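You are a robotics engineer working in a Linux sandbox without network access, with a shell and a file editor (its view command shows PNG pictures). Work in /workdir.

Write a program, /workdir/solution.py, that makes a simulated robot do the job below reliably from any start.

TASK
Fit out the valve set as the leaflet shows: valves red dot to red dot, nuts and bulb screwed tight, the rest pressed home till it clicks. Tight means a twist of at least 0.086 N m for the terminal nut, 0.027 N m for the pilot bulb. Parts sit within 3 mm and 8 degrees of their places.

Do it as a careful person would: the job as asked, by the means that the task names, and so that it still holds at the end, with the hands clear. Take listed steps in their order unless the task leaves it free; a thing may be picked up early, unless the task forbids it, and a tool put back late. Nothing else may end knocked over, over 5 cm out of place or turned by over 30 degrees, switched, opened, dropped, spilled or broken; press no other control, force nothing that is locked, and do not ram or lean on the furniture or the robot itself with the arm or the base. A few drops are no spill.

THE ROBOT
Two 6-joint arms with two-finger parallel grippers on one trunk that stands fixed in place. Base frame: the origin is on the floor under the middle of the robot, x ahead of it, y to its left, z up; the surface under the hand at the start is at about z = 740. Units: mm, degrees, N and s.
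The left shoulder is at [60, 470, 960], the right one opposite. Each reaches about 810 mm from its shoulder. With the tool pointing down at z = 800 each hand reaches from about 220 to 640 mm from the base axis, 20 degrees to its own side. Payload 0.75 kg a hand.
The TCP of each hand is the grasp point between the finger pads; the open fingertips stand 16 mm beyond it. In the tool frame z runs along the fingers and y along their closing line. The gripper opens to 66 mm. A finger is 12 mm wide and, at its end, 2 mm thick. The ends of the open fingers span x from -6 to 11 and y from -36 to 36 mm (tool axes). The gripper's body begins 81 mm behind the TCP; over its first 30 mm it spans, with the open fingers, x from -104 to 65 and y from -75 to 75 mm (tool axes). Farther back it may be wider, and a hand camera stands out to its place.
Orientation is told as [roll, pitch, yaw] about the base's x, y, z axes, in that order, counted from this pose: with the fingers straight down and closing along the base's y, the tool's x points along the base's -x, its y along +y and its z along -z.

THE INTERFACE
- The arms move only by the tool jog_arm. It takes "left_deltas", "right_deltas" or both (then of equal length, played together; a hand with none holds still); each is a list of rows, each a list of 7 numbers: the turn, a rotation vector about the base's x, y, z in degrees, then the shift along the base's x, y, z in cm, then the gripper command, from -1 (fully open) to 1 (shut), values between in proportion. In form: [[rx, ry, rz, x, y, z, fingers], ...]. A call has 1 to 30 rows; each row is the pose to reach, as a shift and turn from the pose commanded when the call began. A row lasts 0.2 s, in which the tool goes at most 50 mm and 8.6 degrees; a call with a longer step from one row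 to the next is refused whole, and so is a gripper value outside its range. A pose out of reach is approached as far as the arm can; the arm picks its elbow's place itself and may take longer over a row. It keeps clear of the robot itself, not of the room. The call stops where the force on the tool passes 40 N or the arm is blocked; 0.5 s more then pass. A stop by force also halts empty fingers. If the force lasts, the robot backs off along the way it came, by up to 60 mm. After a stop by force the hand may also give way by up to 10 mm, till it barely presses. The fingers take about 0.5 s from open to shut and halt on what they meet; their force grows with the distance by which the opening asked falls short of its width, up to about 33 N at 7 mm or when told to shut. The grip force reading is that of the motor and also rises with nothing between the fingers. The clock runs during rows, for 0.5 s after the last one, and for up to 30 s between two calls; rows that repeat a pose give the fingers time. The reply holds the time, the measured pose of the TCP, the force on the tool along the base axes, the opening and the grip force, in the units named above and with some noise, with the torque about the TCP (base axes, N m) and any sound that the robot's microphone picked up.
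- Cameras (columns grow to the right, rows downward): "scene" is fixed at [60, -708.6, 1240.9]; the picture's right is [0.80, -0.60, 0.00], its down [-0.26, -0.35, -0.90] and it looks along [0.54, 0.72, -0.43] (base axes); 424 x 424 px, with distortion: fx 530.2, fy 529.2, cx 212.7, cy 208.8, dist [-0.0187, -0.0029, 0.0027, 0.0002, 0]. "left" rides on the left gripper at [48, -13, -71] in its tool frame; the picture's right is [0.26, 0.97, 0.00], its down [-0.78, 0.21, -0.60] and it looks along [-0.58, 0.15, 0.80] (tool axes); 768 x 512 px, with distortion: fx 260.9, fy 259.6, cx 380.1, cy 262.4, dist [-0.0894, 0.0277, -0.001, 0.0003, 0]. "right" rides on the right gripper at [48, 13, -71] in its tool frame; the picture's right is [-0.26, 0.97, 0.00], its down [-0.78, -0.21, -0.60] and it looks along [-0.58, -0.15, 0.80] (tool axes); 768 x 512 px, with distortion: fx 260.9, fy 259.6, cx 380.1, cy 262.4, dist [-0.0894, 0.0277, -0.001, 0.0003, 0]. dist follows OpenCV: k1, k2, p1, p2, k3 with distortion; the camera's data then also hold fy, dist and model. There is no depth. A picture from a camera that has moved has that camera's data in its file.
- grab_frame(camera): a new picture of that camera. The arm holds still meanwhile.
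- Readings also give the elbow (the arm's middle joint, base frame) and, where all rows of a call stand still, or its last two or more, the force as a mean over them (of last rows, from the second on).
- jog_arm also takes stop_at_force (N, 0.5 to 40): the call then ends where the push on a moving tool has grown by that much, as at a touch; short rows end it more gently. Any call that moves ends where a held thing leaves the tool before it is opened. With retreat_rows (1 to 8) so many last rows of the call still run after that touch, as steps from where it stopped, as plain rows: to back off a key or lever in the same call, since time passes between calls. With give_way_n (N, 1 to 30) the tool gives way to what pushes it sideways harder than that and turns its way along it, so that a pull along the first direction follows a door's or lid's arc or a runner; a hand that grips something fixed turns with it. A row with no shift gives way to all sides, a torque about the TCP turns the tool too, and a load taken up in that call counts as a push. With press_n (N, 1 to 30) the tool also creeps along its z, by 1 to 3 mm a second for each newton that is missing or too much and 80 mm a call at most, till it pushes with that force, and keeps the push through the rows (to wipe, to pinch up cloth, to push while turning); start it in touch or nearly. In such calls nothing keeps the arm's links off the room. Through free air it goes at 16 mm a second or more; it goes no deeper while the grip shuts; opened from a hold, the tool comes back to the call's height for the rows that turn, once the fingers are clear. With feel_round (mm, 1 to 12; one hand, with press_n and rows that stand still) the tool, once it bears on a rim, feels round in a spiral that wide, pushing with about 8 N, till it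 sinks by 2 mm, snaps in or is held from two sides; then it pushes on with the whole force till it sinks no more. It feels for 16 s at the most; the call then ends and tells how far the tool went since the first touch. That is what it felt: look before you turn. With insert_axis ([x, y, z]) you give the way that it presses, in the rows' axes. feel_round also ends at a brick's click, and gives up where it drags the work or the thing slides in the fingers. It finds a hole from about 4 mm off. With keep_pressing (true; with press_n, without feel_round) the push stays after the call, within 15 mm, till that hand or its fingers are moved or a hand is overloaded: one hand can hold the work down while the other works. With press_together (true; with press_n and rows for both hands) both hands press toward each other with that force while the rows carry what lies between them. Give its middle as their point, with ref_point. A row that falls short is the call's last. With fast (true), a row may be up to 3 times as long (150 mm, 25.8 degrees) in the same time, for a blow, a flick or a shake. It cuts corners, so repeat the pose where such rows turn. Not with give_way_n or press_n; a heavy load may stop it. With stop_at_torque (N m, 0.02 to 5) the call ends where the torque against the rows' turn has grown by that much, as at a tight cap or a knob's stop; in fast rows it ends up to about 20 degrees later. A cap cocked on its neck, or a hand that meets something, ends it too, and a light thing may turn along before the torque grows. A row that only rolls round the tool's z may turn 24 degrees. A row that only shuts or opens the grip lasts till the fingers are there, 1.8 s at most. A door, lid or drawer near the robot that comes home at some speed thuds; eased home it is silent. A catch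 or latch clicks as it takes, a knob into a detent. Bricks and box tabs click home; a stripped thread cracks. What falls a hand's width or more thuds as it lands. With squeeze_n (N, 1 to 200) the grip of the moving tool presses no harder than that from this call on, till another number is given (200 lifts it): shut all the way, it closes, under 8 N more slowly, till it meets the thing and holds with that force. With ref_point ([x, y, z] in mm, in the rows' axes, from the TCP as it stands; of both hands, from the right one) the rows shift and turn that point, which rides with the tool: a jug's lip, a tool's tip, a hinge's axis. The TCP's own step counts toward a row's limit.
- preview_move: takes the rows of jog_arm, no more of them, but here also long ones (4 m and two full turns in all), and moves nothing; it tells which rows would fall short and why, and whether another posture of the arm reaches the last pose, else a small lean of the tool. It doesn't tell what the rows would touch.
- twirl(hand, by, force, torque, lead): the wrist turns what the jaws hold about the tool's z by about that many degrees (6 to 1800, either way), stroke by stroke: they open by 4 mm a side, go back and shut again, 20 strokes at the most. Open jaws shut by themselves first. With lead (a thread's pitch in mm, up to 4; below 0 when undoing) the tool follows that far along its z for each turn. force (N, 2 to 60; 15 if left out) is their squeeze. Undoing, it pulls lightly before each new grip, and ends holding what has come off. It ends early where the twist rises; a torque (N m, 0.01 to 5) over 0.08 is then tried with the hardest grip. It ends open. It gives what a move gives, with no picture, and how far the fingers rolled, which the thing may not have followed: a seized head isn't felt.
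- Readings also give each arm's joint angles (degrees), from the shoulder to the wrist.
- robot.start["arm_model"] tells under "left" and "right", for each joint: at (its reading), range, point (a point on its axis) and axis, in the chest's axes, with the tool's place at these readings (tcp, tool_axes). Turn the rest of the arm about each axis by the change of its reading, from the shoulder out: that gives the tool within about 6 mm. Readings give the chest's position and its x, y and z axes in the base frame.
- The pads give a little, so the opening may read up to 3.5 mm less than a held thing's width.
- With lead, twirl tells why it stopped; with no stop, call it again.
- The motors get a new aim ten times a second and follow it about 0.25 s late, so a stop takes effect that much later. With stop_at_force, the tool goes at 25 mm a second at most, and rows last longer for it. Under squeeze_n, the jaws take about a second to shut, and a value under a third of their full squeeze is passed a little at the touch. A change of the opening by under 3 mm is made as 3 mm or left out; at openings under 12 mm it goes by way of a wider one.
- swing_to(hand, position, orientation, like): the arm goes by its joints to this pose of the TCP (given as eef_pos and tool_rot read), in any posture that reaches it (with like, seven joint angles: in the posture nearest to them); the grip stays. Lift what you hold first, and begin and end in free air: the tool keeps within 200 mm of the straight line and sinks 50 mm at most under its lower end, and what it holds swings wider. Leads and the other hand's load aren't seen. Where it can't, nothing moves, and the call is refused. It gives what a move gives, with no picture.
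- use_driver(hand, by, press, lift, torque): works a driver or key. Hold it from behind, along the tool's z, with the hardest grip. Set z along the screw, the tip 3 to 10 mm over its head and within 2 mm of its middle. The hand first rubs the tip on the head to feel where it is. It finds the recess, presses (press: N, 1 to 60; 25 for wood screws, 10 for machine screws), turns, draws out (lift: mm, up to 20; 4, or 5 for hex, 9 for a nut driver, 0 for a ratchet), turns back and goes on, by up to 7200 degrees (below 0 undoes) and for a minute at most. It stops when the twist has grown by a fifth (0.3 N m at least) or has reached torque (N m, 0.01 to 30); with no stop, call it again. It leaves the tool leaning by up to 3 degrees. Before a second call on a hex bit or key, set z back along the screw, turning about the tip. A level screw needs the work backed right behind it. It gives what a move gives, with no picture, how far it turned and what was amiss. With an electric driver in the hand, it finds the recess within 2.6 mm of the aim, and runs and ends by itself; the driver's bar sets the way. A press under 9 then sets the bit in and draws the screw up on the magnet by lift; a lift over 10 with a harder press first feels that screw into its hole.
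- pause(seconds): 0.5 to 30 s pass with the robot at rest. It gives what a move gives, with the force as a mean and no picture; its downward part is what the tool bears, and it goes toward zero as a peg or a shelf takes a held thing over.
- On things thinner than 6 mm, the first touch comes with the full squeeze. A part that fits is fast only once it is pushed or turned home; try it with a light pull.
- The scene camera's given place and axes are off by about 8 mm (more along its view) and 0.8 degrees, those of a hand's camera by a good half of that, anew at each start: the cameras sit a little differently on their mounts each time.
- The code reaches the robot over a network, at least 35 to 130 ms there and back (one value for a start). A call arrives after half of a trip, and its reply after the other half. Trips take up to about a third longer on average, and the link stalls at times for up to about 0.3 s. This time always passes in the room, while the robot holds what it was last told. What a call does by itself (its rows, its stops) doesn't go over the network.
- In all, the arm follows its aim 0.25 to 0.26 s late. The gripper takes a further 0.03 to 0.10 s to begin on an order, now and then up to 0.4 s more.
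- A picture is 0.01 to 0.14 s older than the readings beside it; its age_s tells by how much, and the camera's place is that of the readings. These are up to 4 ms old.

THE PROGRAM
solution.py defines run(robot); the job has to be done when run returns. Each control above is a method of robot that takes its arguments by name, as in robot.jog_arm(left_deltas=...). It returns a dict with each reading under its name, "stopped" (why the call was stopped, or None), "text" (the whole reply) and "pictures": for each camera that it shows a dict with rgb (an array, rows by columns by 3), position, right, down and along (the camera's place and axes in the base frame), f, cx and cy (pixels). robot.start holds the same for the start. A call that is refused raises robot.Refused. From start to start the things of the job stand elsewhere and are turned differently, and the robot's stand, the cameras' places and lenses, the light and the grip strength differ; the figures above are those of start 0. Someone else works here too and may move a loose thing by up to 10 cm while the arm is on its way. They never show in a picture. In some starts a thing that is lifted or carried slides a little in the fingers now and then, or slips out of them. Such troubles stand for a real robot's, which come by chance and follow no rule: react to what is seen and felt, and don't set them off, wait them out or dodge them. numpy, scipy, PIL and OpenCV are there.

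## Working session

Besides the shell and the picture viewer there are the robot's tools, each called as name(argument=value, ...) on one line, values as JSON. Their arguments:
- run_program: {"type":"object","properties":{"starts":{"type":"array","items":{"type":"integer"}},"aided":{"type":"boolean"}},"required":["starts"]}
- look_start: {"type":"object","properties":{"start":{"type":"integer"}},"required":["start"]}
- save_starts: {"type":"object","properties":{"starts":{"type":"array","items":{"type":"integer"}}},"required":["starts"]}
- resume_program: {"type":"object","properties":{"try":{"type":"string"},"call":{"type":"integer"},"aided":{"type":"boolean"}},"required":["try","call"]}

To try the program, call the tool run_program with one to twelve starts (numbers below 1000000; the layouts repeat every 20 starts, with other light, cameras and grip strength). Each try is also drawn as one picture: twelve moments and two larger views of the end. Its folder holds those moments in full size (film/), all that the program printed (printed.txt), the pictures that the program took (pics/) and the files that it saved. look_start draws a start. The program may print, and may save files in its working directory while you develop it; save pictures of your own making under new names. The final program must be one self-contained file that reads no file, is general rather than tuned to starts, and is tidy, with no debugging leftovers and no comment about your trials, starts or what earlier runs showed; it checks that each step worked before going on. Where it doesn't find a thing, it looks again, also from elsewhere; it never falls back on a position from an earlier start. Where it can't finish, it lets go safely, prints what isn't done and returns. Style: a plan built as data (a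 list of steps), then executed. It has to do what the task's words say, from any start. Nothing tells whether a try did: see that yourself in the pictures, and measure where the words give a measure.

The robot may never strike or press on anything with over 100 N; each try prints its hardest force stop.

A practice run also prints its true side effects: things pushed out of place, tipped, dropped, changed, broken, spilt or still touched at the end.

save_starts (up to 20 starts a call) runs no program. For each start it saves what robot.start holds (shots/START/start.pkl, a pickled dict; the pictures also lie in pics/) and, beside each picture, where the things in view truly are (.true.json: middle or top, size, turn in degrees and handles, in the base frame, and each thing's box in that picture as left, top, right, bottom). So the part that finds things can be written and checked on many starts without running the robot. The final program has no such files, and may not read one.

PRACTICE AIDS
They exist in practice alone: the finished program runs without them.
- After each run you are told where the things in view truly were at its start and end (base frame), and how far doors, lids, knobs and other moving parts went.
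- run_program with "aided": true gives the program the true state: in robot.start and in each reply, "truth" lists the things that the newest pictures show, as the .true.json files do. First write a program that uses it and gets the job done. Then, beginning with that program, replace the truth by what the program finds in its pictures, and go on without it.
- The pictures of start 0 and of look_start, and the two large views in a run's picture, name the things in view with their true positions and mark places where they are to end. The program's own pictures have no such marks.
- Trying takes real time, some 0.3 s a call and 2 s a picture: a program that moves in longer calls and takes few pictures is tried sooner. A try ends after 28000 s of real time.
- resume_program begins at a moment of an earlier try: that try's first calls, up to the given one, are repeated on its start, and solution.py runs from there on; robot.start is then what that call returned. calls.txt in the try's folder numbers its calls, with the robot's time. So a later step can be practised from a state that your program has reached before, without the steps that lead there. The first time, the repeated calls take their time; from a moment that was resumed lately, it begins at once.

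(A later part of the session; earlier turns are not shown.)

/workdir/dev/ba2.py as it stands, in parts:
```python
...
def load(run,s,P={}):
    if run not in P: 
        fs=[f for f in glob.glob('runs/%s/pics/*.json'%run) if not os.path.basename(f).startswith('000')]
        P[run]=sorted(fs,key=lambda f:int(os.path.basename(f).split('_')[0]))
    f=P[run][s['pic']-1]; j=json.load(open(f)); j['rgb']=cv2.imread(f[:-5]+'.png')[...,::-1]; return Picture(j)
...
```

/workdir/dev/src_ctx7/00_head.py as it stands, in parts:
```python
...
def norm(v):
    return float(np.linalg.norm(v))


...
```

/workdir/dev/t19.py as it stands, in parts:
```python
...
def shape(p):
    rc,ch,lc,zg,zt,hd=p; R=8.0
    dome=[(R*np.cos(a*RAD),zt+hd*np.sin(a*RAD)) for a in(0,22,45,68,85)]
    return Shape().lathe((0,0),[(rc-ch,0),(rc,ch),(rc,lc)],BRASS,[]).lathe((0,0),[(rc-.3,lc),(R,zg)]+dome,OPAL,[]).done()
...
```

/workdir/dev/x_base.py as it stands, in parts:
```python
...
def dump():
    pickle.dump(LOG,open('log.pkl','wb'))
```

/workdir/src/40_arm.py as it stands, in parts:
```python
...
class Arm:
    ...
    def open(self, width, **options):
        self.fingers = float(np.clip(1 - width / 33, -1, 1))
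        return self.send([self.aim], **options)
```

run_program(starts=[304,308,311,316])

```text
start 304: the program ran to its end; ended at 261 s after 214 calls; force stops 1, the hardest at 40 N; side effects: none; picture: runs/019_start304/film.png
truly, at the start (base frame, mm): valve set case middle [483.0, -5.0, 777.0], turned -97.0 degrees; copper strap middle [559.0, -269.0, 760.0], turned -78.0 degrees; silvered valve middle [527.0, 233.0, 791.0], turned -74.0 degrees; silvered valve middle [650.0, 269.0, 791.0], turned -74.0 degrees; silvered valve middle [466.0, 215.0, 791.0], turned -74.0 degrees; blue valve middle [589.0, 251.0, 791.0], turned -74.0 degrees; red coil middle [614.0, 318.0, 787.0], turned -74.0 degrees; green coil middle [470.0, 277.0, 787.0], turned -74.0 degrees; yellow coil middle [542.0, 298.0, 787.0], turned -74.0 degrees; plug-in condenser middle [620.0, -315.0, 773.0], turned -78.0 degrees; resistor cartridge middle [608.0, -259.0, 754.0], turned -78.0 degrees; tuning wheel middle [670.0, -241.0, 758.0], turned -78.0 degrees; tuning wheel middle [682.0, -300.0, 758.0], turned -78.0 degrees; small knob middle [519.0, -273.0, 756.0], turned -78.0 degrees; small knob middle [532.0, -332.0, 756.0], turned -78.0 degrees; terminal nut middle [479.0, -281.0, 753.0], turned -78.0 degrees
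truly, at the end (base frame, mm): valve set case middle [483.0, -5.0, 777.0], turned -97.0 degrees; copper strap middle [559.0, -269.0, 760.0], turned -78.0 degrees; silvered valve middle [527.0, 233.0, 791.0], turned -74.0 degrees; silvered valve middle [650.0, 269.0, 791.0], turned -74.0 degrees; silvered valve middle [466.0, 215.0, 791.0], turned -74.0 degrees; blue valve middle [589.0, 251.0, 791.0], turned -74.0 degrees; red coil middle [614.0, 318.0, 787.0], turned -74.0 degrees; green coil middle [470.0, 277.0, 787.0], turned -74.0 degrees; yellow coil middle [542.0, 298.0, 787.0], turned -74.0 degrees; plug-in condenser middle [620.0, -315.0, 773.0], turned -78.0 degrees; resistor cartridge middle [608.0, -259.0, 754.0], turned -78.0 degrees; tuning wheel middle [670.0, -241.0, 758.0], turned -78.0 degrees; tuning wheel middle [682.0, -300.0, 758.0], turned -78.0 degrees; small knob middle [519.0, -273.0, 756.0], turned -78.0 degrees; small knob middle [532.0, -332.0, 756.0], turned -78.0 degrees; terminal nut middle [479.0, -281.0, 753.0], turned -78.0 degrees
resistor True off 2.6 tilt 3 yaw 179 pics 1 cpu 2
pilot bulb True off 228.9 tilt 7 yaw 80 pics 12 cpu 14
copper strap True off 0.3 tilt 2 yaw -180 pics 2 cpu 3
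left nut True off 0.4 tilt 1 yaw 78 pics 1 cpu 2
right nut True off 0.4 tilt 1 yaw 78 pics 1 cpu 2
left knob the right arm was stopped (right hand): the force on the tool passed its limit at 40 N (the readings are from after the stop); the commanded pose is now the measured one off 28.5 tilt 0 yaw 0 pics 15 cpu 19
right knob True off 0.4 tilt 0 yaw 78 pics 13 cpu 16
left wheel True off 0.8 tilt 0 yaw 78 pics 1 cpu 1
condenser True off 1.3 tilt 0 yaw 180 pics 1 cpu 5
green coil True off 0.9 tilt 1 yaw -179 pics 1 cpu 5
third valve True off 0.7 tilt 0 yaw 0 pics 3 cpu 5
blue valve True off 1.3 tilt 1 yaw 3 pics 9 cpu 23
cpu 101 calls 214

start 308: the program ran to its end; ended at 138 s after 101 calls; force stops 0; side effects: none; picture: runs/019_start308/film.png
truly, at the start (base frame, mm): valve set case middle [543.0, 4.0, 777.0], turned -94.0 degrees; copper strap middle [494.0, -222.0, 760.0], turned -92.0 degrees; silvered valve middle [536.0, 265.0, 791.0], turned -91.0 degrees; silvered valve middle [664.0, 264.0, 791.0], turned -91.0 degrees; silvered valve middle [472.0, 266.0, 791.0], turned -91.0 degrees; blue valve middle [600.0, 265.0, 791.0], turned -91.0 degrees; red coil middle [643.0, 322.0, 787.0], turned -91.0 degrees; green coil middle [493.0, 324.0, 787.0], turned -91.0 degrees; yellow coil middle [568.0, 323.0, 787.0], turned -91.0 degrees; plug-in condenser middle [541.0, -282.0, 773.0], turned -92.0 degrees; resistor cartridge middle [543.0, -224.0, 754.0], turned -92.0 degrees; tuning wheel middle [608.0, -223.0, 758.0], turned -92.0 degrees; tuning wheel middle [605.0, -283.0, 758.0], turned -92.0 degrees; small knob middle [454.0, -217.0, 756.0], turned -92.0 degrees; small knob middle [451.0, -277.0, 756.0], turned -92.0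 degrees; terminal nut middle [413.0, -215.0, 753.0], turned -92.0 degrees
truly, at the end (base frame, mm): valve set case middle [543.0, 4.0, 777.0], turned -94.0 degrees; copper strap middle [494.0, -222.0, 760.0], turned -92.0 degrees; silvered valve middle [536.0, 265.0, 791.0], turned -91.0 degrees; silvered valve middle [664.0, 264.0, 791.0], turned -91.0 degrees; silvered valve middle [472.0, 266.0, 791.0], turned -91.0 degrees; blue valve middle [600.0, 265.0, 791.0], turned -91.0 degrees; red coil middle [643.0, 322.0, 787.0], turned -91.0 degrees; green coil middle [493.0, 324.0, 787.0], turned -91.0 degrees; yellow coil middle [568.0, 323.0, 787.0], turned -91.0 degrees; plug-in condenser middle [541.0, -282.0, 773.0], turned -92.0 degrees; resistor cartridge middle [543.0, -224.0, 754.0], turned -92.0 degrees; tuning wheel middle [608.0, -223.0, 758.0], turned -92.0 degrees; tuning wheel middle [605.0, -283.0, 758.0], turned -92.0 degrees; small knob middle [454.0, -217.0, 756.0], turned -92.0 degrees; small knob middle [451.0, -277.0, 756.0], turned -92.0 degrees; terminal nut middle [413.0, -215.0, 753.0], turned -92.0 degrees
resistor True off 0.9 tilt 2 yaw 180 pics 2 cpu 3
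pilot bulb True off 0.9 tilt 0 yaw 93 pics 9 cpu 11
copper strap True off 6.7 tilt 4 yaw 179 pics 2 cpu 3
left nut True off 1.0 tilt 0 yaw 93 pics 1 cpu 2
right nut True off 0.5 tilt 0 yaw 93 pics 1 cpu 2
left knob True off 133.3 tilt 2 yaw 92 pics 4 cpu 6
right knob True off 0.7 tilt 3 yaw 93 pics 2 cpu 3
left wheel True off 0.4 tilt 0 yaw 93 pics 1 cpu 1
condenser True off 1.3 tilt 1 yaw 180 pics 1 cpu 5
green coil True off 8.6 tilt 2 yaw 179 pics 1 cpu 5
third valve True off 0.3 tilt 0 yaw 4 pics 1 cpu 4
blue valve True off 0.6 tilt 1 yaw -2 pics 1 cpu 4
cpu 53 calls 101

start 311: the program ran to its end; ended at 112 s after 87 calls; force stops 0; side effects: none; picture: runs/019_start311/film.png
truly, at the start (base frame, mm): valve set case middle [559.0, -8.0, 777.0], turned -84.0 degrees; copper strap middle [433.0, -254.0, 760.0], turned -83.0 degrees; silvered valve middle [464.0, 242.0, 791.0], turned -72.0 degrees; silvered valve middle [586.0, 282.0, 791.0], turned -72.0 degrees; silvered valve middle [404.0, 222.0, 791.0], turned -72.0 degrees; blue valve middle [525.0, 262.0, 791.0], turned -72.0 degrees; red coil middle [548.0, 330.0, 787.0], turned -72.0 degrees; green coil middle [405.0, 284.0, 787.0], turned -72.0 degrees; yellow coil middle [477.0, 307.0, 787.0], turned -72.0 degrees; plug-in condenser middle [490.0, -305.0, 773.0], turned -83.0 degrees; resistor cartridge middle [482.0, -247.0, 754.0], turned -83.0 degrees; tuning wheel middle [545.0, -235.0, 758.0], turned -83.0 degrees; tuning wheel middle [553.0, -295.0, 758.0], turned -83.0 degrees; small knob middle [393.0, -255.0, 756.0], turned -83.0 degrees; small knob middle [400.0, -315.0, 756.0], turned -83.0 degrees; terminal nut middle [352.0, -260.0, 753.0], turned -83.0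 degrees
truly, at the end (base frame, mm): valve set case middle [559.0, -8.0, 777.0], turned -84.0 degrees; copper strap middle [433.0, -254.0, 760.0], turned -83.0 degrees; silvered valve middle [464.0, 242.0, 791.0], turned -72.0 degrees; silvered valve middle [586.0, 282.0, 791.0], turned -72.0 degrees; silvered valve middle [404.0, 222.0, 791.0], turned -72.0 degrees; blue valve middle [525.0, 262.0, 791.0], turned -72.0 degrees; red coil middle [548.0, 330.0, 787.0], turned -72.0 degrees; green coil middle [405.0, 284.0, 787.0], turned -72.0 degrees; yellow coil middle [477.0, 307.0, 787.0], turned -72.0 degrees; plug-in condenser middle [490.0, -305.0, 773.0], turned -83.0 degrees; resistor cartridge middle [482.0, -247.0, 754.0], turned -83.0 degrees; tuning wheel middle [545.0, -235.0, 758.0], turned -83.0 degrees; tuning wheel middle [553.0, -295.0, 758.0], turned -83.0 degrees; small knob middle [380.0, -289.0, 756.0], turned -82.0 degrees; small knob middle [400.0, -315.0, 756.0], turned -83.0 degrees; terminal nut middle [352.0, -260.0, 753.0], turned -83.0 degrees
resistor True off 1.4 tilt 3 yaw 180 pics 1 cpu 2
pilot bulb True off 0.8 tilt 0 yaw 83 pics 5 cpu 6
copper strap True off 0.8 tilt 2 yaw -180 pics 2 cpu 2
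left nut True off 1.2 tilt 1 yaw 83 pics 2 cpu 3
right nut True off 0.6 tilt 1 yaw 83 pics 1 cpu 2
left knob True off 1.0 tilt 3 yaw 83 pics 2 cpu 3
right knob True off 0.4 tilt 1 yaw 83 pics 2 cpu 3
left wheel True off 0.1 tilt 0 yaw 83 pics 1 cpu 1
condenser True off 2.6 tilt 1 yaw -180 pics 1 cpu 4
green coil True off 8.0 tilt 1 yaw -179 pics 1 cpu 5
third valve True off 0.6 tilt 0 yaw -1 pics 2 cpu 5
blue valve True off 1.2 tilt 1 yaw 2 pics 2 cpu 5
cpu 44 calls 87

start 316: the program ran to its end; ended at 133 s after 102 calls; force stops 0; side effects: none; picture: runs/019_start316/film.png
truly, at the start (base frame, mm): valve set case middle [506.0, -10.0, 777.0], turned -95.0 degrees; copper strap middle [525.0, -243.0, 760.0], turned -82.0 degrees; silvered valve middle [483.0, 224.0, 791.0], turned -92.0 degrees; silvered valve middle [611.0, 219.0, 791.0], turned -92.0 degrees; silvered valve middle [419.0, 226.0, 791.0], turned -92.0 degrees; blue valve middle [547.0, 222.0, 791.0], turned -92.0 degrees; red coil middle [592.0, 278.0, 787.0], turned -92.0 degrees; green coil middle [442.0, 283.0, 787.0], turned -92.0 degrees; yellow coil middle [517.0, 281.0, 787.0], turned -92.0 degrees; plug-in condenser middle [582.0, -294.0, 773.0], turned -82.0 degrees; resistor cartridge middle [574.0, -236.0, 754.0], turned -82.0 degrees; tuning wheel middle [637.0, -224.0, 758.0], turned -82.0 degrees; tuning wheel middle [646.0, -283.0, 758.0], turned -82.0 degrees; small knob middle [485.0, -244.0, 756.0], turned -82.0 degrees; small knob middle [493.0, -304.0, 756.0], turned -82.0 degrees; terminal nut middle [444.0, -250.0, 753.0], turned -82.0 degrees
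truly, at the end (base frame, mm): valve set case middle [506.0, -10.0, 777.0], turned -95.0 degrees; copper strap middle [525.0, -243.0, 760.0], turned -82.0 degrees; silvered valve middle [483.0, 224.0, 791.0], turned -92.0 degrees; silvered valve middle [611.0, 219.0, 791.0], turned -92.0 degrees; silvered valve middle [419.0, 226.0, 791.0], turned -92.0 degrees; blue valve middle [547.0, 222.0, 791.0], turned -92.0 degrees; red coil middle [592.0, 278.0, 787.0], turned -92.0 degrees; green coil middle [442.0, 283.0, 787.0], turned -92.0 degrees; yellow coil middle [517.0, 281.0, 787.0], turned -92.0 degrees; plug-in condenser middle [582.0, -294.0, 773.0], turned -82.0 degrees; resistor cartridge middle [574.0, -236.0, 754.0], turned -82.0 degrees; tuning wheel middle [637.0, -224.0, 758.0], turned -82.0 degrees; tuning wheel middle [646.0, -283.0, 758.0], turned -82.0 degrees; small knob middle [485.0, -244.0, 756.0], turned -82.0 degrees; small knob middle [493.0, -304.0, 756.0], turned -82.0 degrees; terminal nut middle [444.0, -250.0, 753.0], turned -82.0 degrees
resistor True off 1.7 tilt 2 yaw -179 pics 1 cpu 2
pilot bulb True off 184.0 tilt 8 yaw 83 pics 8 cpu 10
copper strap True off 0.6 tilt 3 yaw -180 pics 2 cpu 3
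left nut True off 0.9 tilt 1 yaw 83 pics 1 cpu 2
right nut True off 0.3 tilt 1 yaw 83 pics 1 cpu 2
left knob True off 1.0 tilt 2 yaw 82 pics 2 cpu 3
right knob True off 0.4 tilt 1 yaw 83 pics 4 cpu 5
left wheel True off 0.9 tilt 0 yaw 83 pics 1 cpu 1
condenser True off 1.2 tilt 1 yaw -180 pics 1 cpu 4
green coil True off 1.2 tilt 0 yaw 180 pics 2 cpu 5
third valve True off 0.5 tilt 0 yaw 0 pics 2 cpu 5
blue valve True off 2.1 tilt 1 yaw 3 pics 1 cpu 3
cpu 50 calls 102
```

```bash
cd /workdir; grep -n -B12 -A3 "passed its limit" runs/019_start304/log.txt | grep -v "\] match" | cut -c1-260; for s in 304 308 316; do echo == $s; awk '/=====/{p=($3=="pilot"||$4=="knob"||$3=="blue")} p' runs/019_start$s/log.txt | grep -E "=====|best|FOUND" | cut -c1-150; done
```

```text
646-  [116] best sup 0.38 n 65 sup 0.37 n 66 sup 0.38 n 31 [4.41 4.28 3.08]
647-117 swing r t130.8 [513.7, -330.8, 815.3] F [-5.8, -1.1, 0.5] T [-0.01, -0.05, -0.03] w 66.0 0.1   
648-118 jog_a r1 t131.6 [514.1, -330.7, 815.3] F [-5.3, -2.5, 0.3] T [0.01, -0.05, -0.06] w 66.0 0.1   
649-  [119] track case sup 0.41 n 11 [-0.58 -2.09  0.73 -0.09  0.   -0.08]
650-  [119] track rack sup 0.00 n 0 [0. 0. 0. 0. 0. 0.]
651-  [119] track board sup 0.62 n 703 [-0.03 -0.17  0.07 -0.05 -0.11  0.02]
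653-  [119] best sup 0.37 n 70 [3.26]
654:120 swing r t133.5 [547.1, -473.5, 802.1] F [3.7, -0.5, 0.0] T [0.07, 0.05, 0.08] w 66.0 0.0  stopped (right hand): the force on the tool passed its limit at 40 N (the readings are from after the stop); the commanded pose is now the measured one ['stops so
655-  [120] ===== right knob
656-121 swing r t134.8 [489.8, -309.9, 866.5] F [5.5, 1.5, -1.4] T [0.07, -0.03, 0.04] w 66.0 0.2   ['stops so far: 1, the hardest at 40 N']
657-122 jog_a r1 t135.8 [489.4, -310.2, 866.3] F [5.7, 2.7, -1.8] T [0.05, -0.01, 0.06] w 66.0 0.0   ['stops so far: 1, the hardest at 40 N']
== 304
  [20] ===== pilot bulb
  [23] best sup 0.49 n 26 sup 0.42 n 28 sup 0.48 n 25 [5.25 4.62 4.37]
  [26] best sup 0.31 n 35 [1.83]
  [29] best sup 0.22 n 59 [-0.46]
  [32] best sup 0.44 n 29 sup 0.40 n 32 sup 0.35 n 38 [5.95 4.7  3.46]
  [35] best sup 0.36 n 58 [5.11]
  [40] best sup 0.42 n 57 [7.74]
  [44] best sup 0.34 n 44 sup 0.40 n 24 sup 0.34 n 42 [3.27 3.19 3.13]
  [47] best []
  [50] best sup 0.36 n 58 [3.13]
  [53] best sup 0.57 n 35 sup 0.60 n 32 sup 0.50 n 47 [12.31 11.98 11.97]
  [56] best sup 0.36 n 55 [0.96]
  [59] best sup 0.85 n 30 [11.66]
  [59] FOUND pilot bulb 11.66 case [ 468.35 -127.91  788.88] tilt 7.20 moved 229.72
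  [71] ===== left knob
  [74] best sup 0.57 n 46 sup 0.53 n 40 sup 0.53 n 39 [11.3   9.23  7.6 ]
  [77] best sup 0.39 n 100 [6.12]
  [80] best sup 0.37 n 73 [3.54]
  [83] best sup 0.52 n 101 sup 0.50 n 80 sup 0.45 n 51 [13.67  9.36  8.64]
  [86] best sup 0.25 n 97 [-1.21]
  [91] best sup 0.15 n 40 [-1.17]
  [95] best sup 0.48 n 55 sup 0.53 n 41 sup 0.47 n 48 [9.39 9.11 8.81]
  [98] best sup 0.37 n 77 [2.41]
  [101] best sup 0.23 n 70 [-0.16]
  [104] best sup 0.59 n 43 sup 0.51 n 40 sup 0.62 n 34 [12.05  9.64  9.62]
  [107] best sup 0.37 n 76 [4.51]
  [110] best sup 0.62 n 42 sup 0.59 n 36 sup 0.57 n 36 [12.97 10.54  9.69]
  [113] best sup 0.49 n 76 [6.21]
  [116] best sup 0.38 n 65 sup 0.37 n 66 sup 0.38 n 31 [4.41 4.28 3.08]
  [119] best sup 0.37 n 70 [3.26]
  [120] ===== right knob
  [123] best sup 0.56 n 51 sup 0.56 n 43 sup 0.48 n 43 [11.36  9.84  7.89]
  [126] best sup 0.41 n 100 [8.]
  [129] best sup 0.38 n 78 [5.02]
  [132] best sup 0.44 n 47 sup 0.32 n 79 sup 0.33 n 65 [7.2  3.37 3.02]
  [135] best sup 0.28 n 98 [0.05]
  [138] best sup 0.27 n 83 [0.8]
  [141] best sup 0.73 n 23 sup 0.36 n 61 sup 0.26 n 83 [9.79 4.66 0.97]
  [146] best sup 0.69 n 20 [8.11]
  [151] best sup 0.41 n 57 [6.33]
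  [154] best sup 0.36 n 22 sup 0.23 n 77 sup 0.22 n 40 [ 2.08  0.5  -0.21]
  [157] best sup 0.52 n 39 sup 0.50 n 38 sup 0.48 n 38 [9.12 8.7  7.78]
  [160] best sup 0.29 n 74 [0.59]
  [163] best sup 0.60 n 82 sup 0.62 n 66 sup 0.44 n 66 [15.64 13.51  8.6 ]
  [163] FOUND right knob 15.64 board [ 532.77 -331.66  748.03] tilt 0.21 moved 26.45
  [182] ===== blue valve
  [185] best sup 0.32 n 77 sup 0.24 n 99 sup 0.24 n 78 [2.52 1.03 0.77]
  [189] best sup 0.27 n 100 [1.92]
  [193] best sup 0.23 n 93 sup 0.22 n 61 sup 0.23 n 101 [0.33 0.25 0.15]
  [196] best sup 0.25 n 59 sup 0.23 n 68 sup 0.24 n 70 [0.85 0.77 0.75]
  [199] best sup 0.40 n 21 sup 0.39 n 22 sup 0.27 n 71 [3.28 2.01 1.52]
  [202] best sup 0.20 n 92 [-0.28]
  [205] best sup 0.32 n 62 sup 0.29 n 66 sup 0.28 n 43 [3.59 2.43 1.94]
  [208] best sup 0.24 n 119 [0.72]
  [211] best sup 0.52 n 82 sup 0.53 n 80 sup 0.40 n 66 [16.88 16.87  7.62]
  [211] FOUND blue valve 16.88 rack [591.37 250.91 748.32] tilt 0.65 moved 98.39
== 308
  [24] ===== pilot bulb
  [28] best sup 0.48 n 55 sup 0.48 n 55 sup 0.47 n 55 [8.95 8.86 8.81]
  [31] best sup 0.29 n 61 [2.05]
  [34] best sup 0.33 n 42 [1.71]
  [37] best sup 0.48 n 37 sup 0.45 n 37 sup 0.45 n 39 [8.18 8.1  7.65]
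  [40] best sup 0.41 n 46 [6.33]
  [43] best sup 0.41 n 21 [3.46]
  [46] best sup 0.49 n 69 sup 0.49 n 66 sup 0.48 n 65 [12.42 12.04 11.44]
  [49] best sup 0.43 n 51 [7.72]
  [52] best sup 0.73 n 32 [13.4]
  [52] FOUND pilot bulb 13.40 board [ 492.02 -285.12  747.62] tilt 0.45 moved 54.28
  [64] ===== left knob
  [67] best sup 0.48 n 65 sup 0.47 n 65 sup 0.41 n 85 [8.42 8.33 6.86]
  [70] best sup 0.43 n 78 [5.93]
  [73] best sup 0.45 n 80 sup 0.41 n 88 sup 0.55 n 32 [11.04  9.1   7.18]
  [76] best sup 0.46 n 101 [11.2]
  [76] FOUND left knob 11.20 case [ 535.93 -122.68  791.89] tilt 2.28 moved 70.09
  [76] ===== right knob
  [79] best sup 0.60 n 72 sup 0.58 n 75 sup 0.52 n 72 [12.22 12.15  7.76]
  [82] best sup 0.44 n 101 [9.58]
  [82] FOUND right knob 9.58 board [ 452.25 -279.54  747.21] tilt 2.72 moved 58.28
  [95] ===== blue valve
  [98] best sup 0.56 n 72 sup 0.57 n 73 sup 0.38 n 75 [17.9  17.16  5.35]
  [98] FOUND blue valve 17.90 rack [602.49 262.39 748.49] tilt 0.68 moved 36.03
== 316
  [20] ===== pilot bulb
  [23] best sup 0.72 n 20 sup 0.54 n 25 sup 0.54 n 25 [8.08 5.95 5.71]
  [26] best sup 0.43 n 52 [4.8]
  [29] best sup 0.38 n 59 [4.86]
  [32] best sup 0.53 n 47 sup 0.48 n 47 sup 0.46 n 39 [10.39  8.86  7.33]
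  [35] best sup 0.30 n 59 [2.32]
  [38] best sup 0.35 n 38 [1.99]
  [41] best sup 0.89 n 21 sup 0.48 n 58 sup 0.40 n 64 [13.62  9.86  8.04]
  [44] best sup 0.79 n 25 [9.65]
  [44] FOUND pilot bulb 9.65 case [ 489.34 -137.29  804.46] tilt 8.32 moved 161.39
  [56] ===== left knob
  [59] best sup 0.64 n 47 sup 0.49 n 48 sup 0.65 n 37 [14.03 11.45 11.35]
  [62] best sup 0.47 n 97 [10.71]
  [62] FOUND left knob 10.71 board [ 487.65 -248.66  747.11] tilt 2.18 moved 83.13
  [62] ===== right knob
  [65] best sup 0.61 n 37 sup 0.58 n 38 sup 0.55 n 57 [10.56  9.05  8.81]
  [69] best sup 0.38 n 58 [4.02]
  [74] best sup 0.38 n 65 [4.28]
  [77] best sup 0.59 n 88 sup 0.58 n 68 sup 0.43 n 80 [15.79 11.81  9.1 ]
  [77] FOUND right knob 15.79 board [ 494.77 -307.45  747.75] tilt 0.51 moved 63.06
  [96] ===== blue valve
  [99] best sup 0.60 n 106 sup 0.61 n 105 sup 0.49 n 98 [22.56 19.96 15.61]
  [99] FOUND blue valve 22.56 rack [552.53 217.91 746.59] tilt 0.82 moved 89.31
```

```bash
cd /workdir; cat dev/ov.py | head -30; python dev/ov.py 019_start304 0023 0026 0059 0077 0119 0126 cols=3 s=0.42
```

```text
import sys,cv2,numpy as np,glob,os
# ov.py run tag... [crop=x,y,w,h] [cols=n] [raw] ; crops in 768x512 px of the flipped picture
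run=sys.argv[1]; tags=[a for a in sys.argv[2:] if '=' not in a]; o=dict(a.split('=') for a in sys.argv[2:] if '=' in a)
x,y,w,h=map(int,o.get('crop','234,130,300,300').split(',')); cols=int(o.get('cols',3)); sc=float(o.get('s',1.6)); ims=[]
calls=[l.split() for l in open('/workdir/runs/%s/calls.txt'%run) if l[0].isdigit()]
for t in tags:
    if t.endswith('r'):
        k=sum(1 for c in calls if c[-1]=='grab_frame' and int(c[0])<=int(t[:-1])); f=sorted((g for g in glob.glob('/workdir/runs/%s/pics/*.png'%run) if not os.path.basename(g).startswith('000')),key=lambda g:int(os.path.basename(g).split('_')[0]))[k-1]
        im=cv2.imread(f)[::-1,::-1]; im=(((im/255.)**.7)*255).astype('u1')[y:y+h,x:x+w]
    else: im=cv2.imread('/workdir/runs/%s/ov/%04d.jpg'%(run,int(t)))[2*y:2*(y+h),2*x:2*(x+w)]
    im=cv2.resize(im,(int(w*sc),int(h*sc)),interpolation=cv2.INTER_CUBIC if sc>=2 or t.endswith('r') else cv2.INTER_AREA); cv2.putText(im,t,(3,14),0,.5,(0,255,255)); ims.append(im)
while len(ims)%cols: ims.append(ims[0]*0)
cv2.imwrite('/workdir/v.png',np.vstack([np.hstack(ims[k:k+cols]) for k in range(0,len(ims),cols)]))
```

View /workdir/v.png

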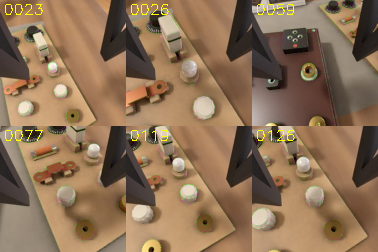

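```bash
cd /workdir; python dev/ov.py 019_start304 0023 0026 0059 0077 0119 0126 cols=3 s=2 crop=250,130,250,250; sed -n '/===== pilot bulb/,/\[26\] best/p' runs/019_start304/log.txt | grep -E "match|best" | cut -c1-120 | sort -k10 -n -r | head -12
```

```text
  [23] best sup 0.49 n 26 sup 0.42 n 28 sup 0.48 n 25 [5.25 4.62 4.37]
  [23] match pilot bulb sup 0.56 n 26 score 7.63 [ 480.17 -282.77  740.69] tilt 2.44
  [23] match pilot bulb sup 0.74 n 16 score 6.45 [ 576.33 -327.59  740.83] tilt 1.30
  [23] match pilot bulb sup 0.63 n 21 score 6.03 [ 527.76 -331.22  759.26] tilt 0.85
  [23] match pilot bulb sup 0.77 n 13 score 5.98 [ 573.3  -327.34  747.71] tilt 0.64
  [23] match pilot bulb sup 0.49 n 26 score 5.25 [ 560.3  -325.91  755.58] tilt 93.73
  [23] match pilot bulb sup 0.42 n 33 score 5.11 [ 515.58 -279.31  758.2 ] tilt 2.14
  [23] match pilot bulb sup 0.82 n 10 score 5.08 [ 563.42 -327.36  748.16] tilt 89.49
  [23] match pilot bulb sup 0.42 n 28 score 4.96 [ 575.16 -306.88  767.15] tilt 90.90
  [23] match pilot bulb sup 0.41 n 28 score 4.58 [ 575.44 -306.91  767.17] tilt 91.17
  [23] match pilot bulb sup 0.37 n 34 score 4.55 [ 519.04 -296.74  766.8 ] tilt 89.43
  [23] match pilot bulb sup 0.48 n 25 score 4.37 [ 588.08 -307.35  755.9 ] tilt 94.05
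```

View /workdir/v.png

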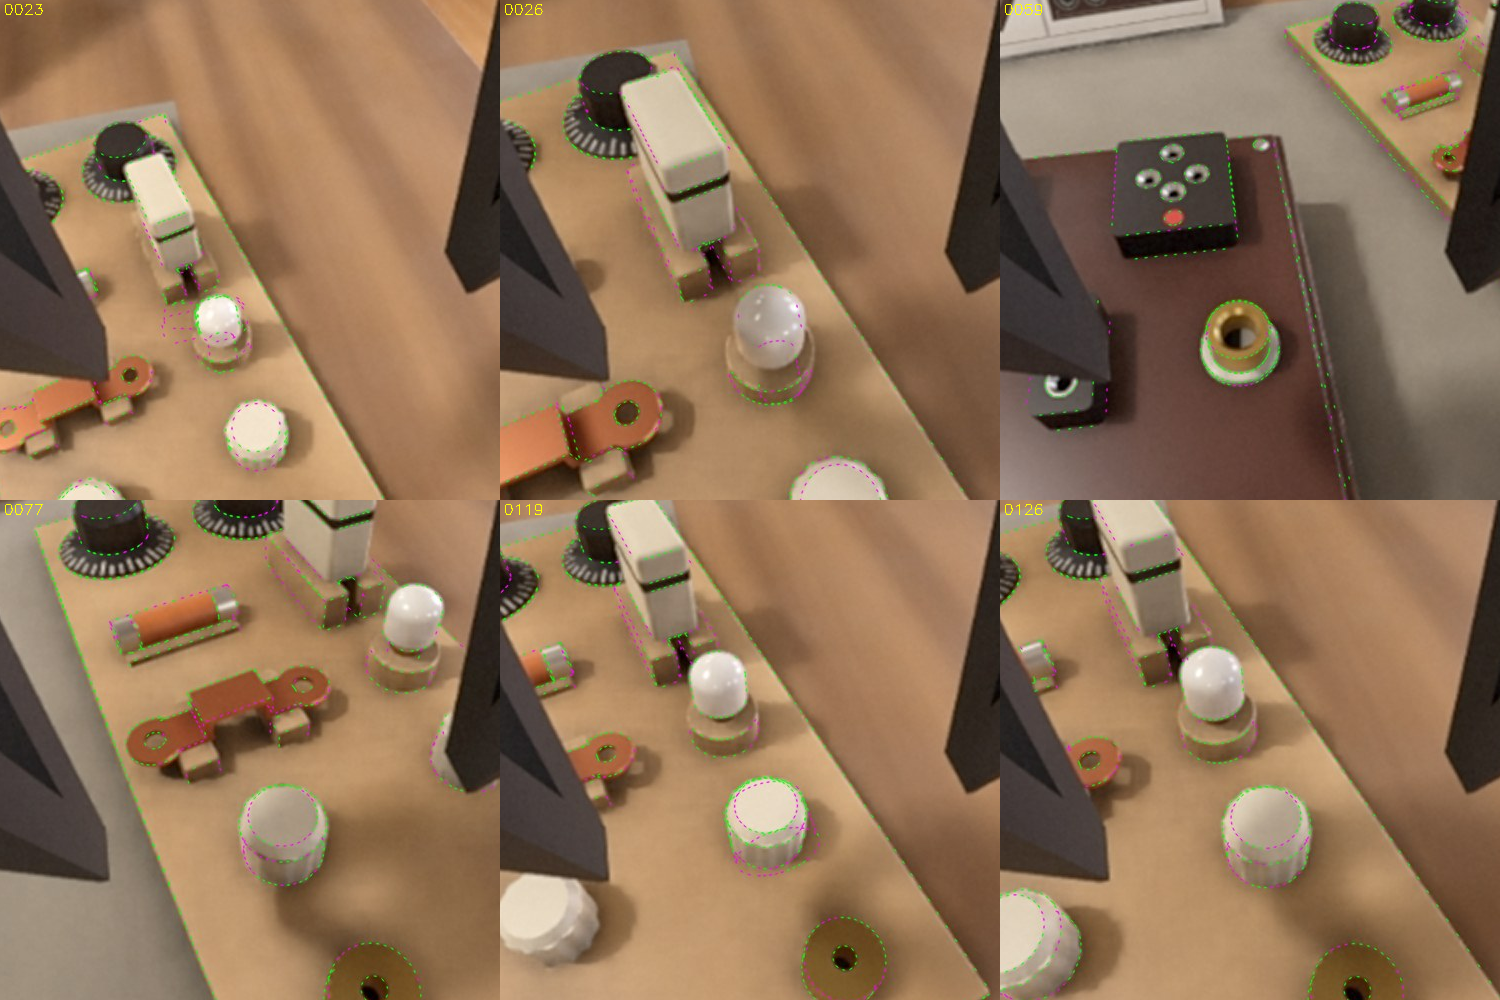

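```bash
cd /workdir; sed -n '/\[113\] best/,/\[116\] best/p' runs/019_start304/log.txt | grep -E "match" | sort -k11 -n -r | head -4 | cut -c1-120; python dev/ov.py 019_start304 0116 cols=1 s=1.3 crop=0,0,768,512; python - <<'E'
import cv2,glob,numpy as np
a=cv2.imread('/workdir/v.png'); f=sorted(glob.glob('/workdir/runs/019_start304/pics/000*scene*.png')+glob.glob('/workdir/shots/4/pics/000_scene.png')); print(f)
b=cv2.resize(cv2.imread(f[0]),(a.shape[0],a.shape[0])); cv2.imwrite('/workdir/v.png',np.hstack([a,b]))
E
```

```text
  [116] match left knob sup 0.59 n 19 score 5.79 [ 582.64 -325.65  747.91] tilt 0.82
  [116] match left knob sup 0.38 n 65 score 5.24 [ 516.34 -333.04  767.63] tilt 92.75
  [116] match left knob sup 0.38 n 31 score 3.67 [ 550.9  -539.72  750.21] tilt 90.28
  [116] match left knob sup 0.37 n 66 score 5.18 [ 516.81 -337.15  768.38] tilt 93.44
['/workdir/runs/019_start304/pics/000_scene.png', '/workdir/shots/4/pics/000_scene.png']
```

View /workdir/v.png

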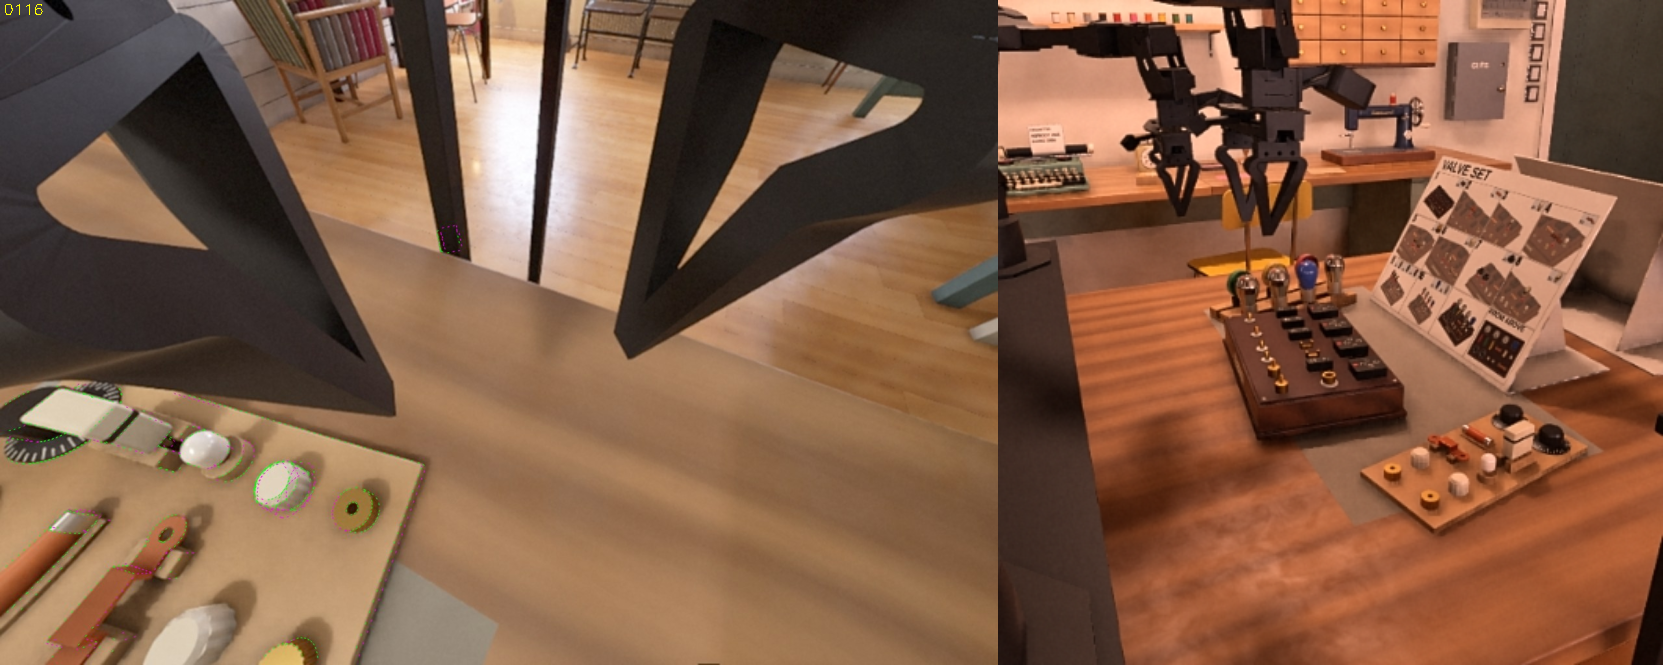

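```bash
cd /workdir; python - <<'E'
import json,glob
for f in sorted(glob.glob('shots/*/pics/000_scene.true.json'))[:20]:
    d=json.load(open(f)); d=d if isinstance(d,list) else d.get('things',d)
    print(f.split('/')[1],[(t['name'][:8],[round(x) for x in t.get('middle',t.get('top'))][:2]) for t in d if any(k in t['name'] for k in('leaf','case','board','rack','card'))])
E
cat > dev/t32.py <<'E'
import pickle,numpy as np,collections
np.set_printoptions(precision=2,suppress=True,linewidth=200)
D=pickle.load(open('/tmp/cands0.pkl','rb'))+pickle.load(open('/tmp/cands1.pkl','rb'))
def cost(obs,exp,w):
    d=np.log(obs+25)-np.log(exp+25); lum=d.mean(1); ch=np.linalg.norm(d-lum[:,None],axis=1)
    return lum,ch
def F(r):
    f=r['f']; w=f['rel']; n=len(w)
    lum,ch=cost(f['obs'],f['exp'],w); lb,cb=cost(f['obs'],f['bg'],w)
    e=np.hypot(lum/3,ch); b=np.hypot(lb/3,cb)
    rel=w.mean()
    return [r['score'],r['sup'],np.log(r['n']),np.mean(w*np.minimum(e,.45))/max(rel,.3),np.mean(w*(np.minimum(e,.45)-np.minimum(b,.45)))/max(rel,.3),rel]
by=collections.defaultdict(lambda:([],[]))
for d in D:
    k=d['part'].split()[-1]; k='blue' if 'blue' in d['part'] else k
    seen=[]
    for r in sorted(d['rows'],key=lambda r:-r['score']):
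        if r['f'] is None or r['n']<20 or r['score']<2.5: continue
        if r['k']==0 and r['d']<4: by[k][0].append(F(r))
        elif r['d']>14 and all(np.linalg.norm(r['place']-p)>6 for p in seen): by[k][1].append(F(r)); seen.append(r['place'])
for k,(T,N) in by.items():
    T,N=np.array(T),np.array(N)
    print(k,len(T),len(N)); 
    for nm,A in(('T',T),('N',N)): print('  ',nm,'e',np.percentile(A[:,3],[1,10,50,90,100]),'e-b',np.percentile(A[:,4],[1,10,50,90,100]),'score',np.percentile(A[:,0],[1,10,50,90,100]))
pickle.dump(dict(by),open('/tmp/by.pkl','wb'))
E
python dev/t32.py
```

```text
wheel 32 62
   T e [0.15 0.16 0.2  0.23 0.23] e-b [-0.27 -0.25 -0.21 -0.12 -0.1 ] score [14.21 15.99 29.15 34.15 36.16]
   N e [0.15 0.21 0.31 0.38 0.43] e-b [-0.17 -0.06  0.08  0.17  0.33] score [ 2.65  2.96  4.99 11.15 17.36]
resistor 19 43
   T e [0.14 0.14 0.18 0.21 0.24] e-b [-0.27 -0.26 -0.21 -0.16 -0.12] score [14.47 18.76 25.21 28.41 28.5 ]
   N e [0.33 0.36 0.4  0.43 0.44] e-b [0.05 0.12 0.21 0.26 0.35] score [ 2.55  2.84  6.12 10.43 16.29]
strap 11 9
   T e [0.11 0.15 0.25 0.41 0.41] e-b [-0.29 -0.26 -0.09 -0.01 -0.01] score [15.85 16.9  23.7  26.69 27.1 ]
   N e [0.37 0.4  0.44 0.45 0.45] e-b [0.07 0.08 0.26 0.29 0.34] score [ 3.02  3.05  4.69  7.92 11.11]
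bulb 22 76
   T e [0.06 0.08 0.11 0.14 0.17] e-b [-0.36 -0.33 -0.26 -0.17 -0.09] score [15.63 17.08 21.32 26.33 29.96]
   N e [0.11 0.14 0.23 0.44 0.45] e-b [-0.26 -0.21  0.01  0.23  0.29] score [ 2.54  2.95  4.68  7.61 11.65]
knob 29 75
   T e [0.05 0.05 0.08 0.11 0.12] e-b [-0.27 -0.27 -0.18 -0.11 -0.09] score [10.2  10.9  13.28 25.96 28.31]
   N e [0.09 0.23 0.33 0.39 0.44] e-b [-0.07  0.08  0.19  0.23  0.28] score [ 2.61  3.01  5.79  7.98 10.3 ]
condenser 26 115
   T e [0.06 0.1  0.16 0.22 0.32] e-b [-0.26 -0.19 -0.06  0.02  0.06] score [12.81 14.71 23.33 29.04 38.74]
   N e [0.11 0.22 0.32 0.4  0.44] e-b [-0.15 -0.03  0.17  0.24  0.28] score [ 2.57  2.87  4.84 10.44 15.03]
valve 53 234
   T e [0.   0.01 0.02 0.03 0.04] e-b [-0.02 -0.02 -0.01  0.    0.02] score [10.33 13.39 18.38 23.32 31.01]
   N e [0.   0.   0.02 0.05 0.17] e-b [-0.02 -0.    0.    0.02  0.06] score [ 2.54  3.01  5.01  9.   13.38]
coil 39 80
   T e [0.14 0.16 0.22 0.26 0.27] e-b [-0.23 -0.21 -0.18 -0.12 -0.09] score [13.38 15.46 20.53 25.96 28.21]
   N e [0.19 0.26 0.4  0.44 0.45] e-b [-0.13 -0.08  0.2   0.26  0.29] score [ 2.7   3.29  5.22 11.35 18.72]
blue 13 18
   T e [0.17 0.19 0.21 0.26 0.3 ] e-b [-0.27 -0.25 -0.23 -0.15 -0.14] score [17.68 18.78 27.59 35.66 35.95]
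   N e [0.17 0.18 0.44 0.45 0.45] e-b [-0.27 -0.25  0.18  0.3   0.31] score [ 2.69  3.32  5.51  7.95 10.59]
nut 16 45
   T e [0.19 0.2  0.24 0.28 0.3 ] e-b [-0.17 -0.16 -0.09 -0.06 -0.04] score [14.49 15.18 20.02 23.8  28.94]
   N e [0.2  0.25 0.35 0.44 0.45] e-b [-0.21 -0.01  0.18  0.31  0.4 ] score [ 2.65  2.94  6.12 11.02 23.06]Traceback (most recent call last):
  File "<stdin>", line 4, in <module>
TypeError: 'NoneType' object is not iterable
```

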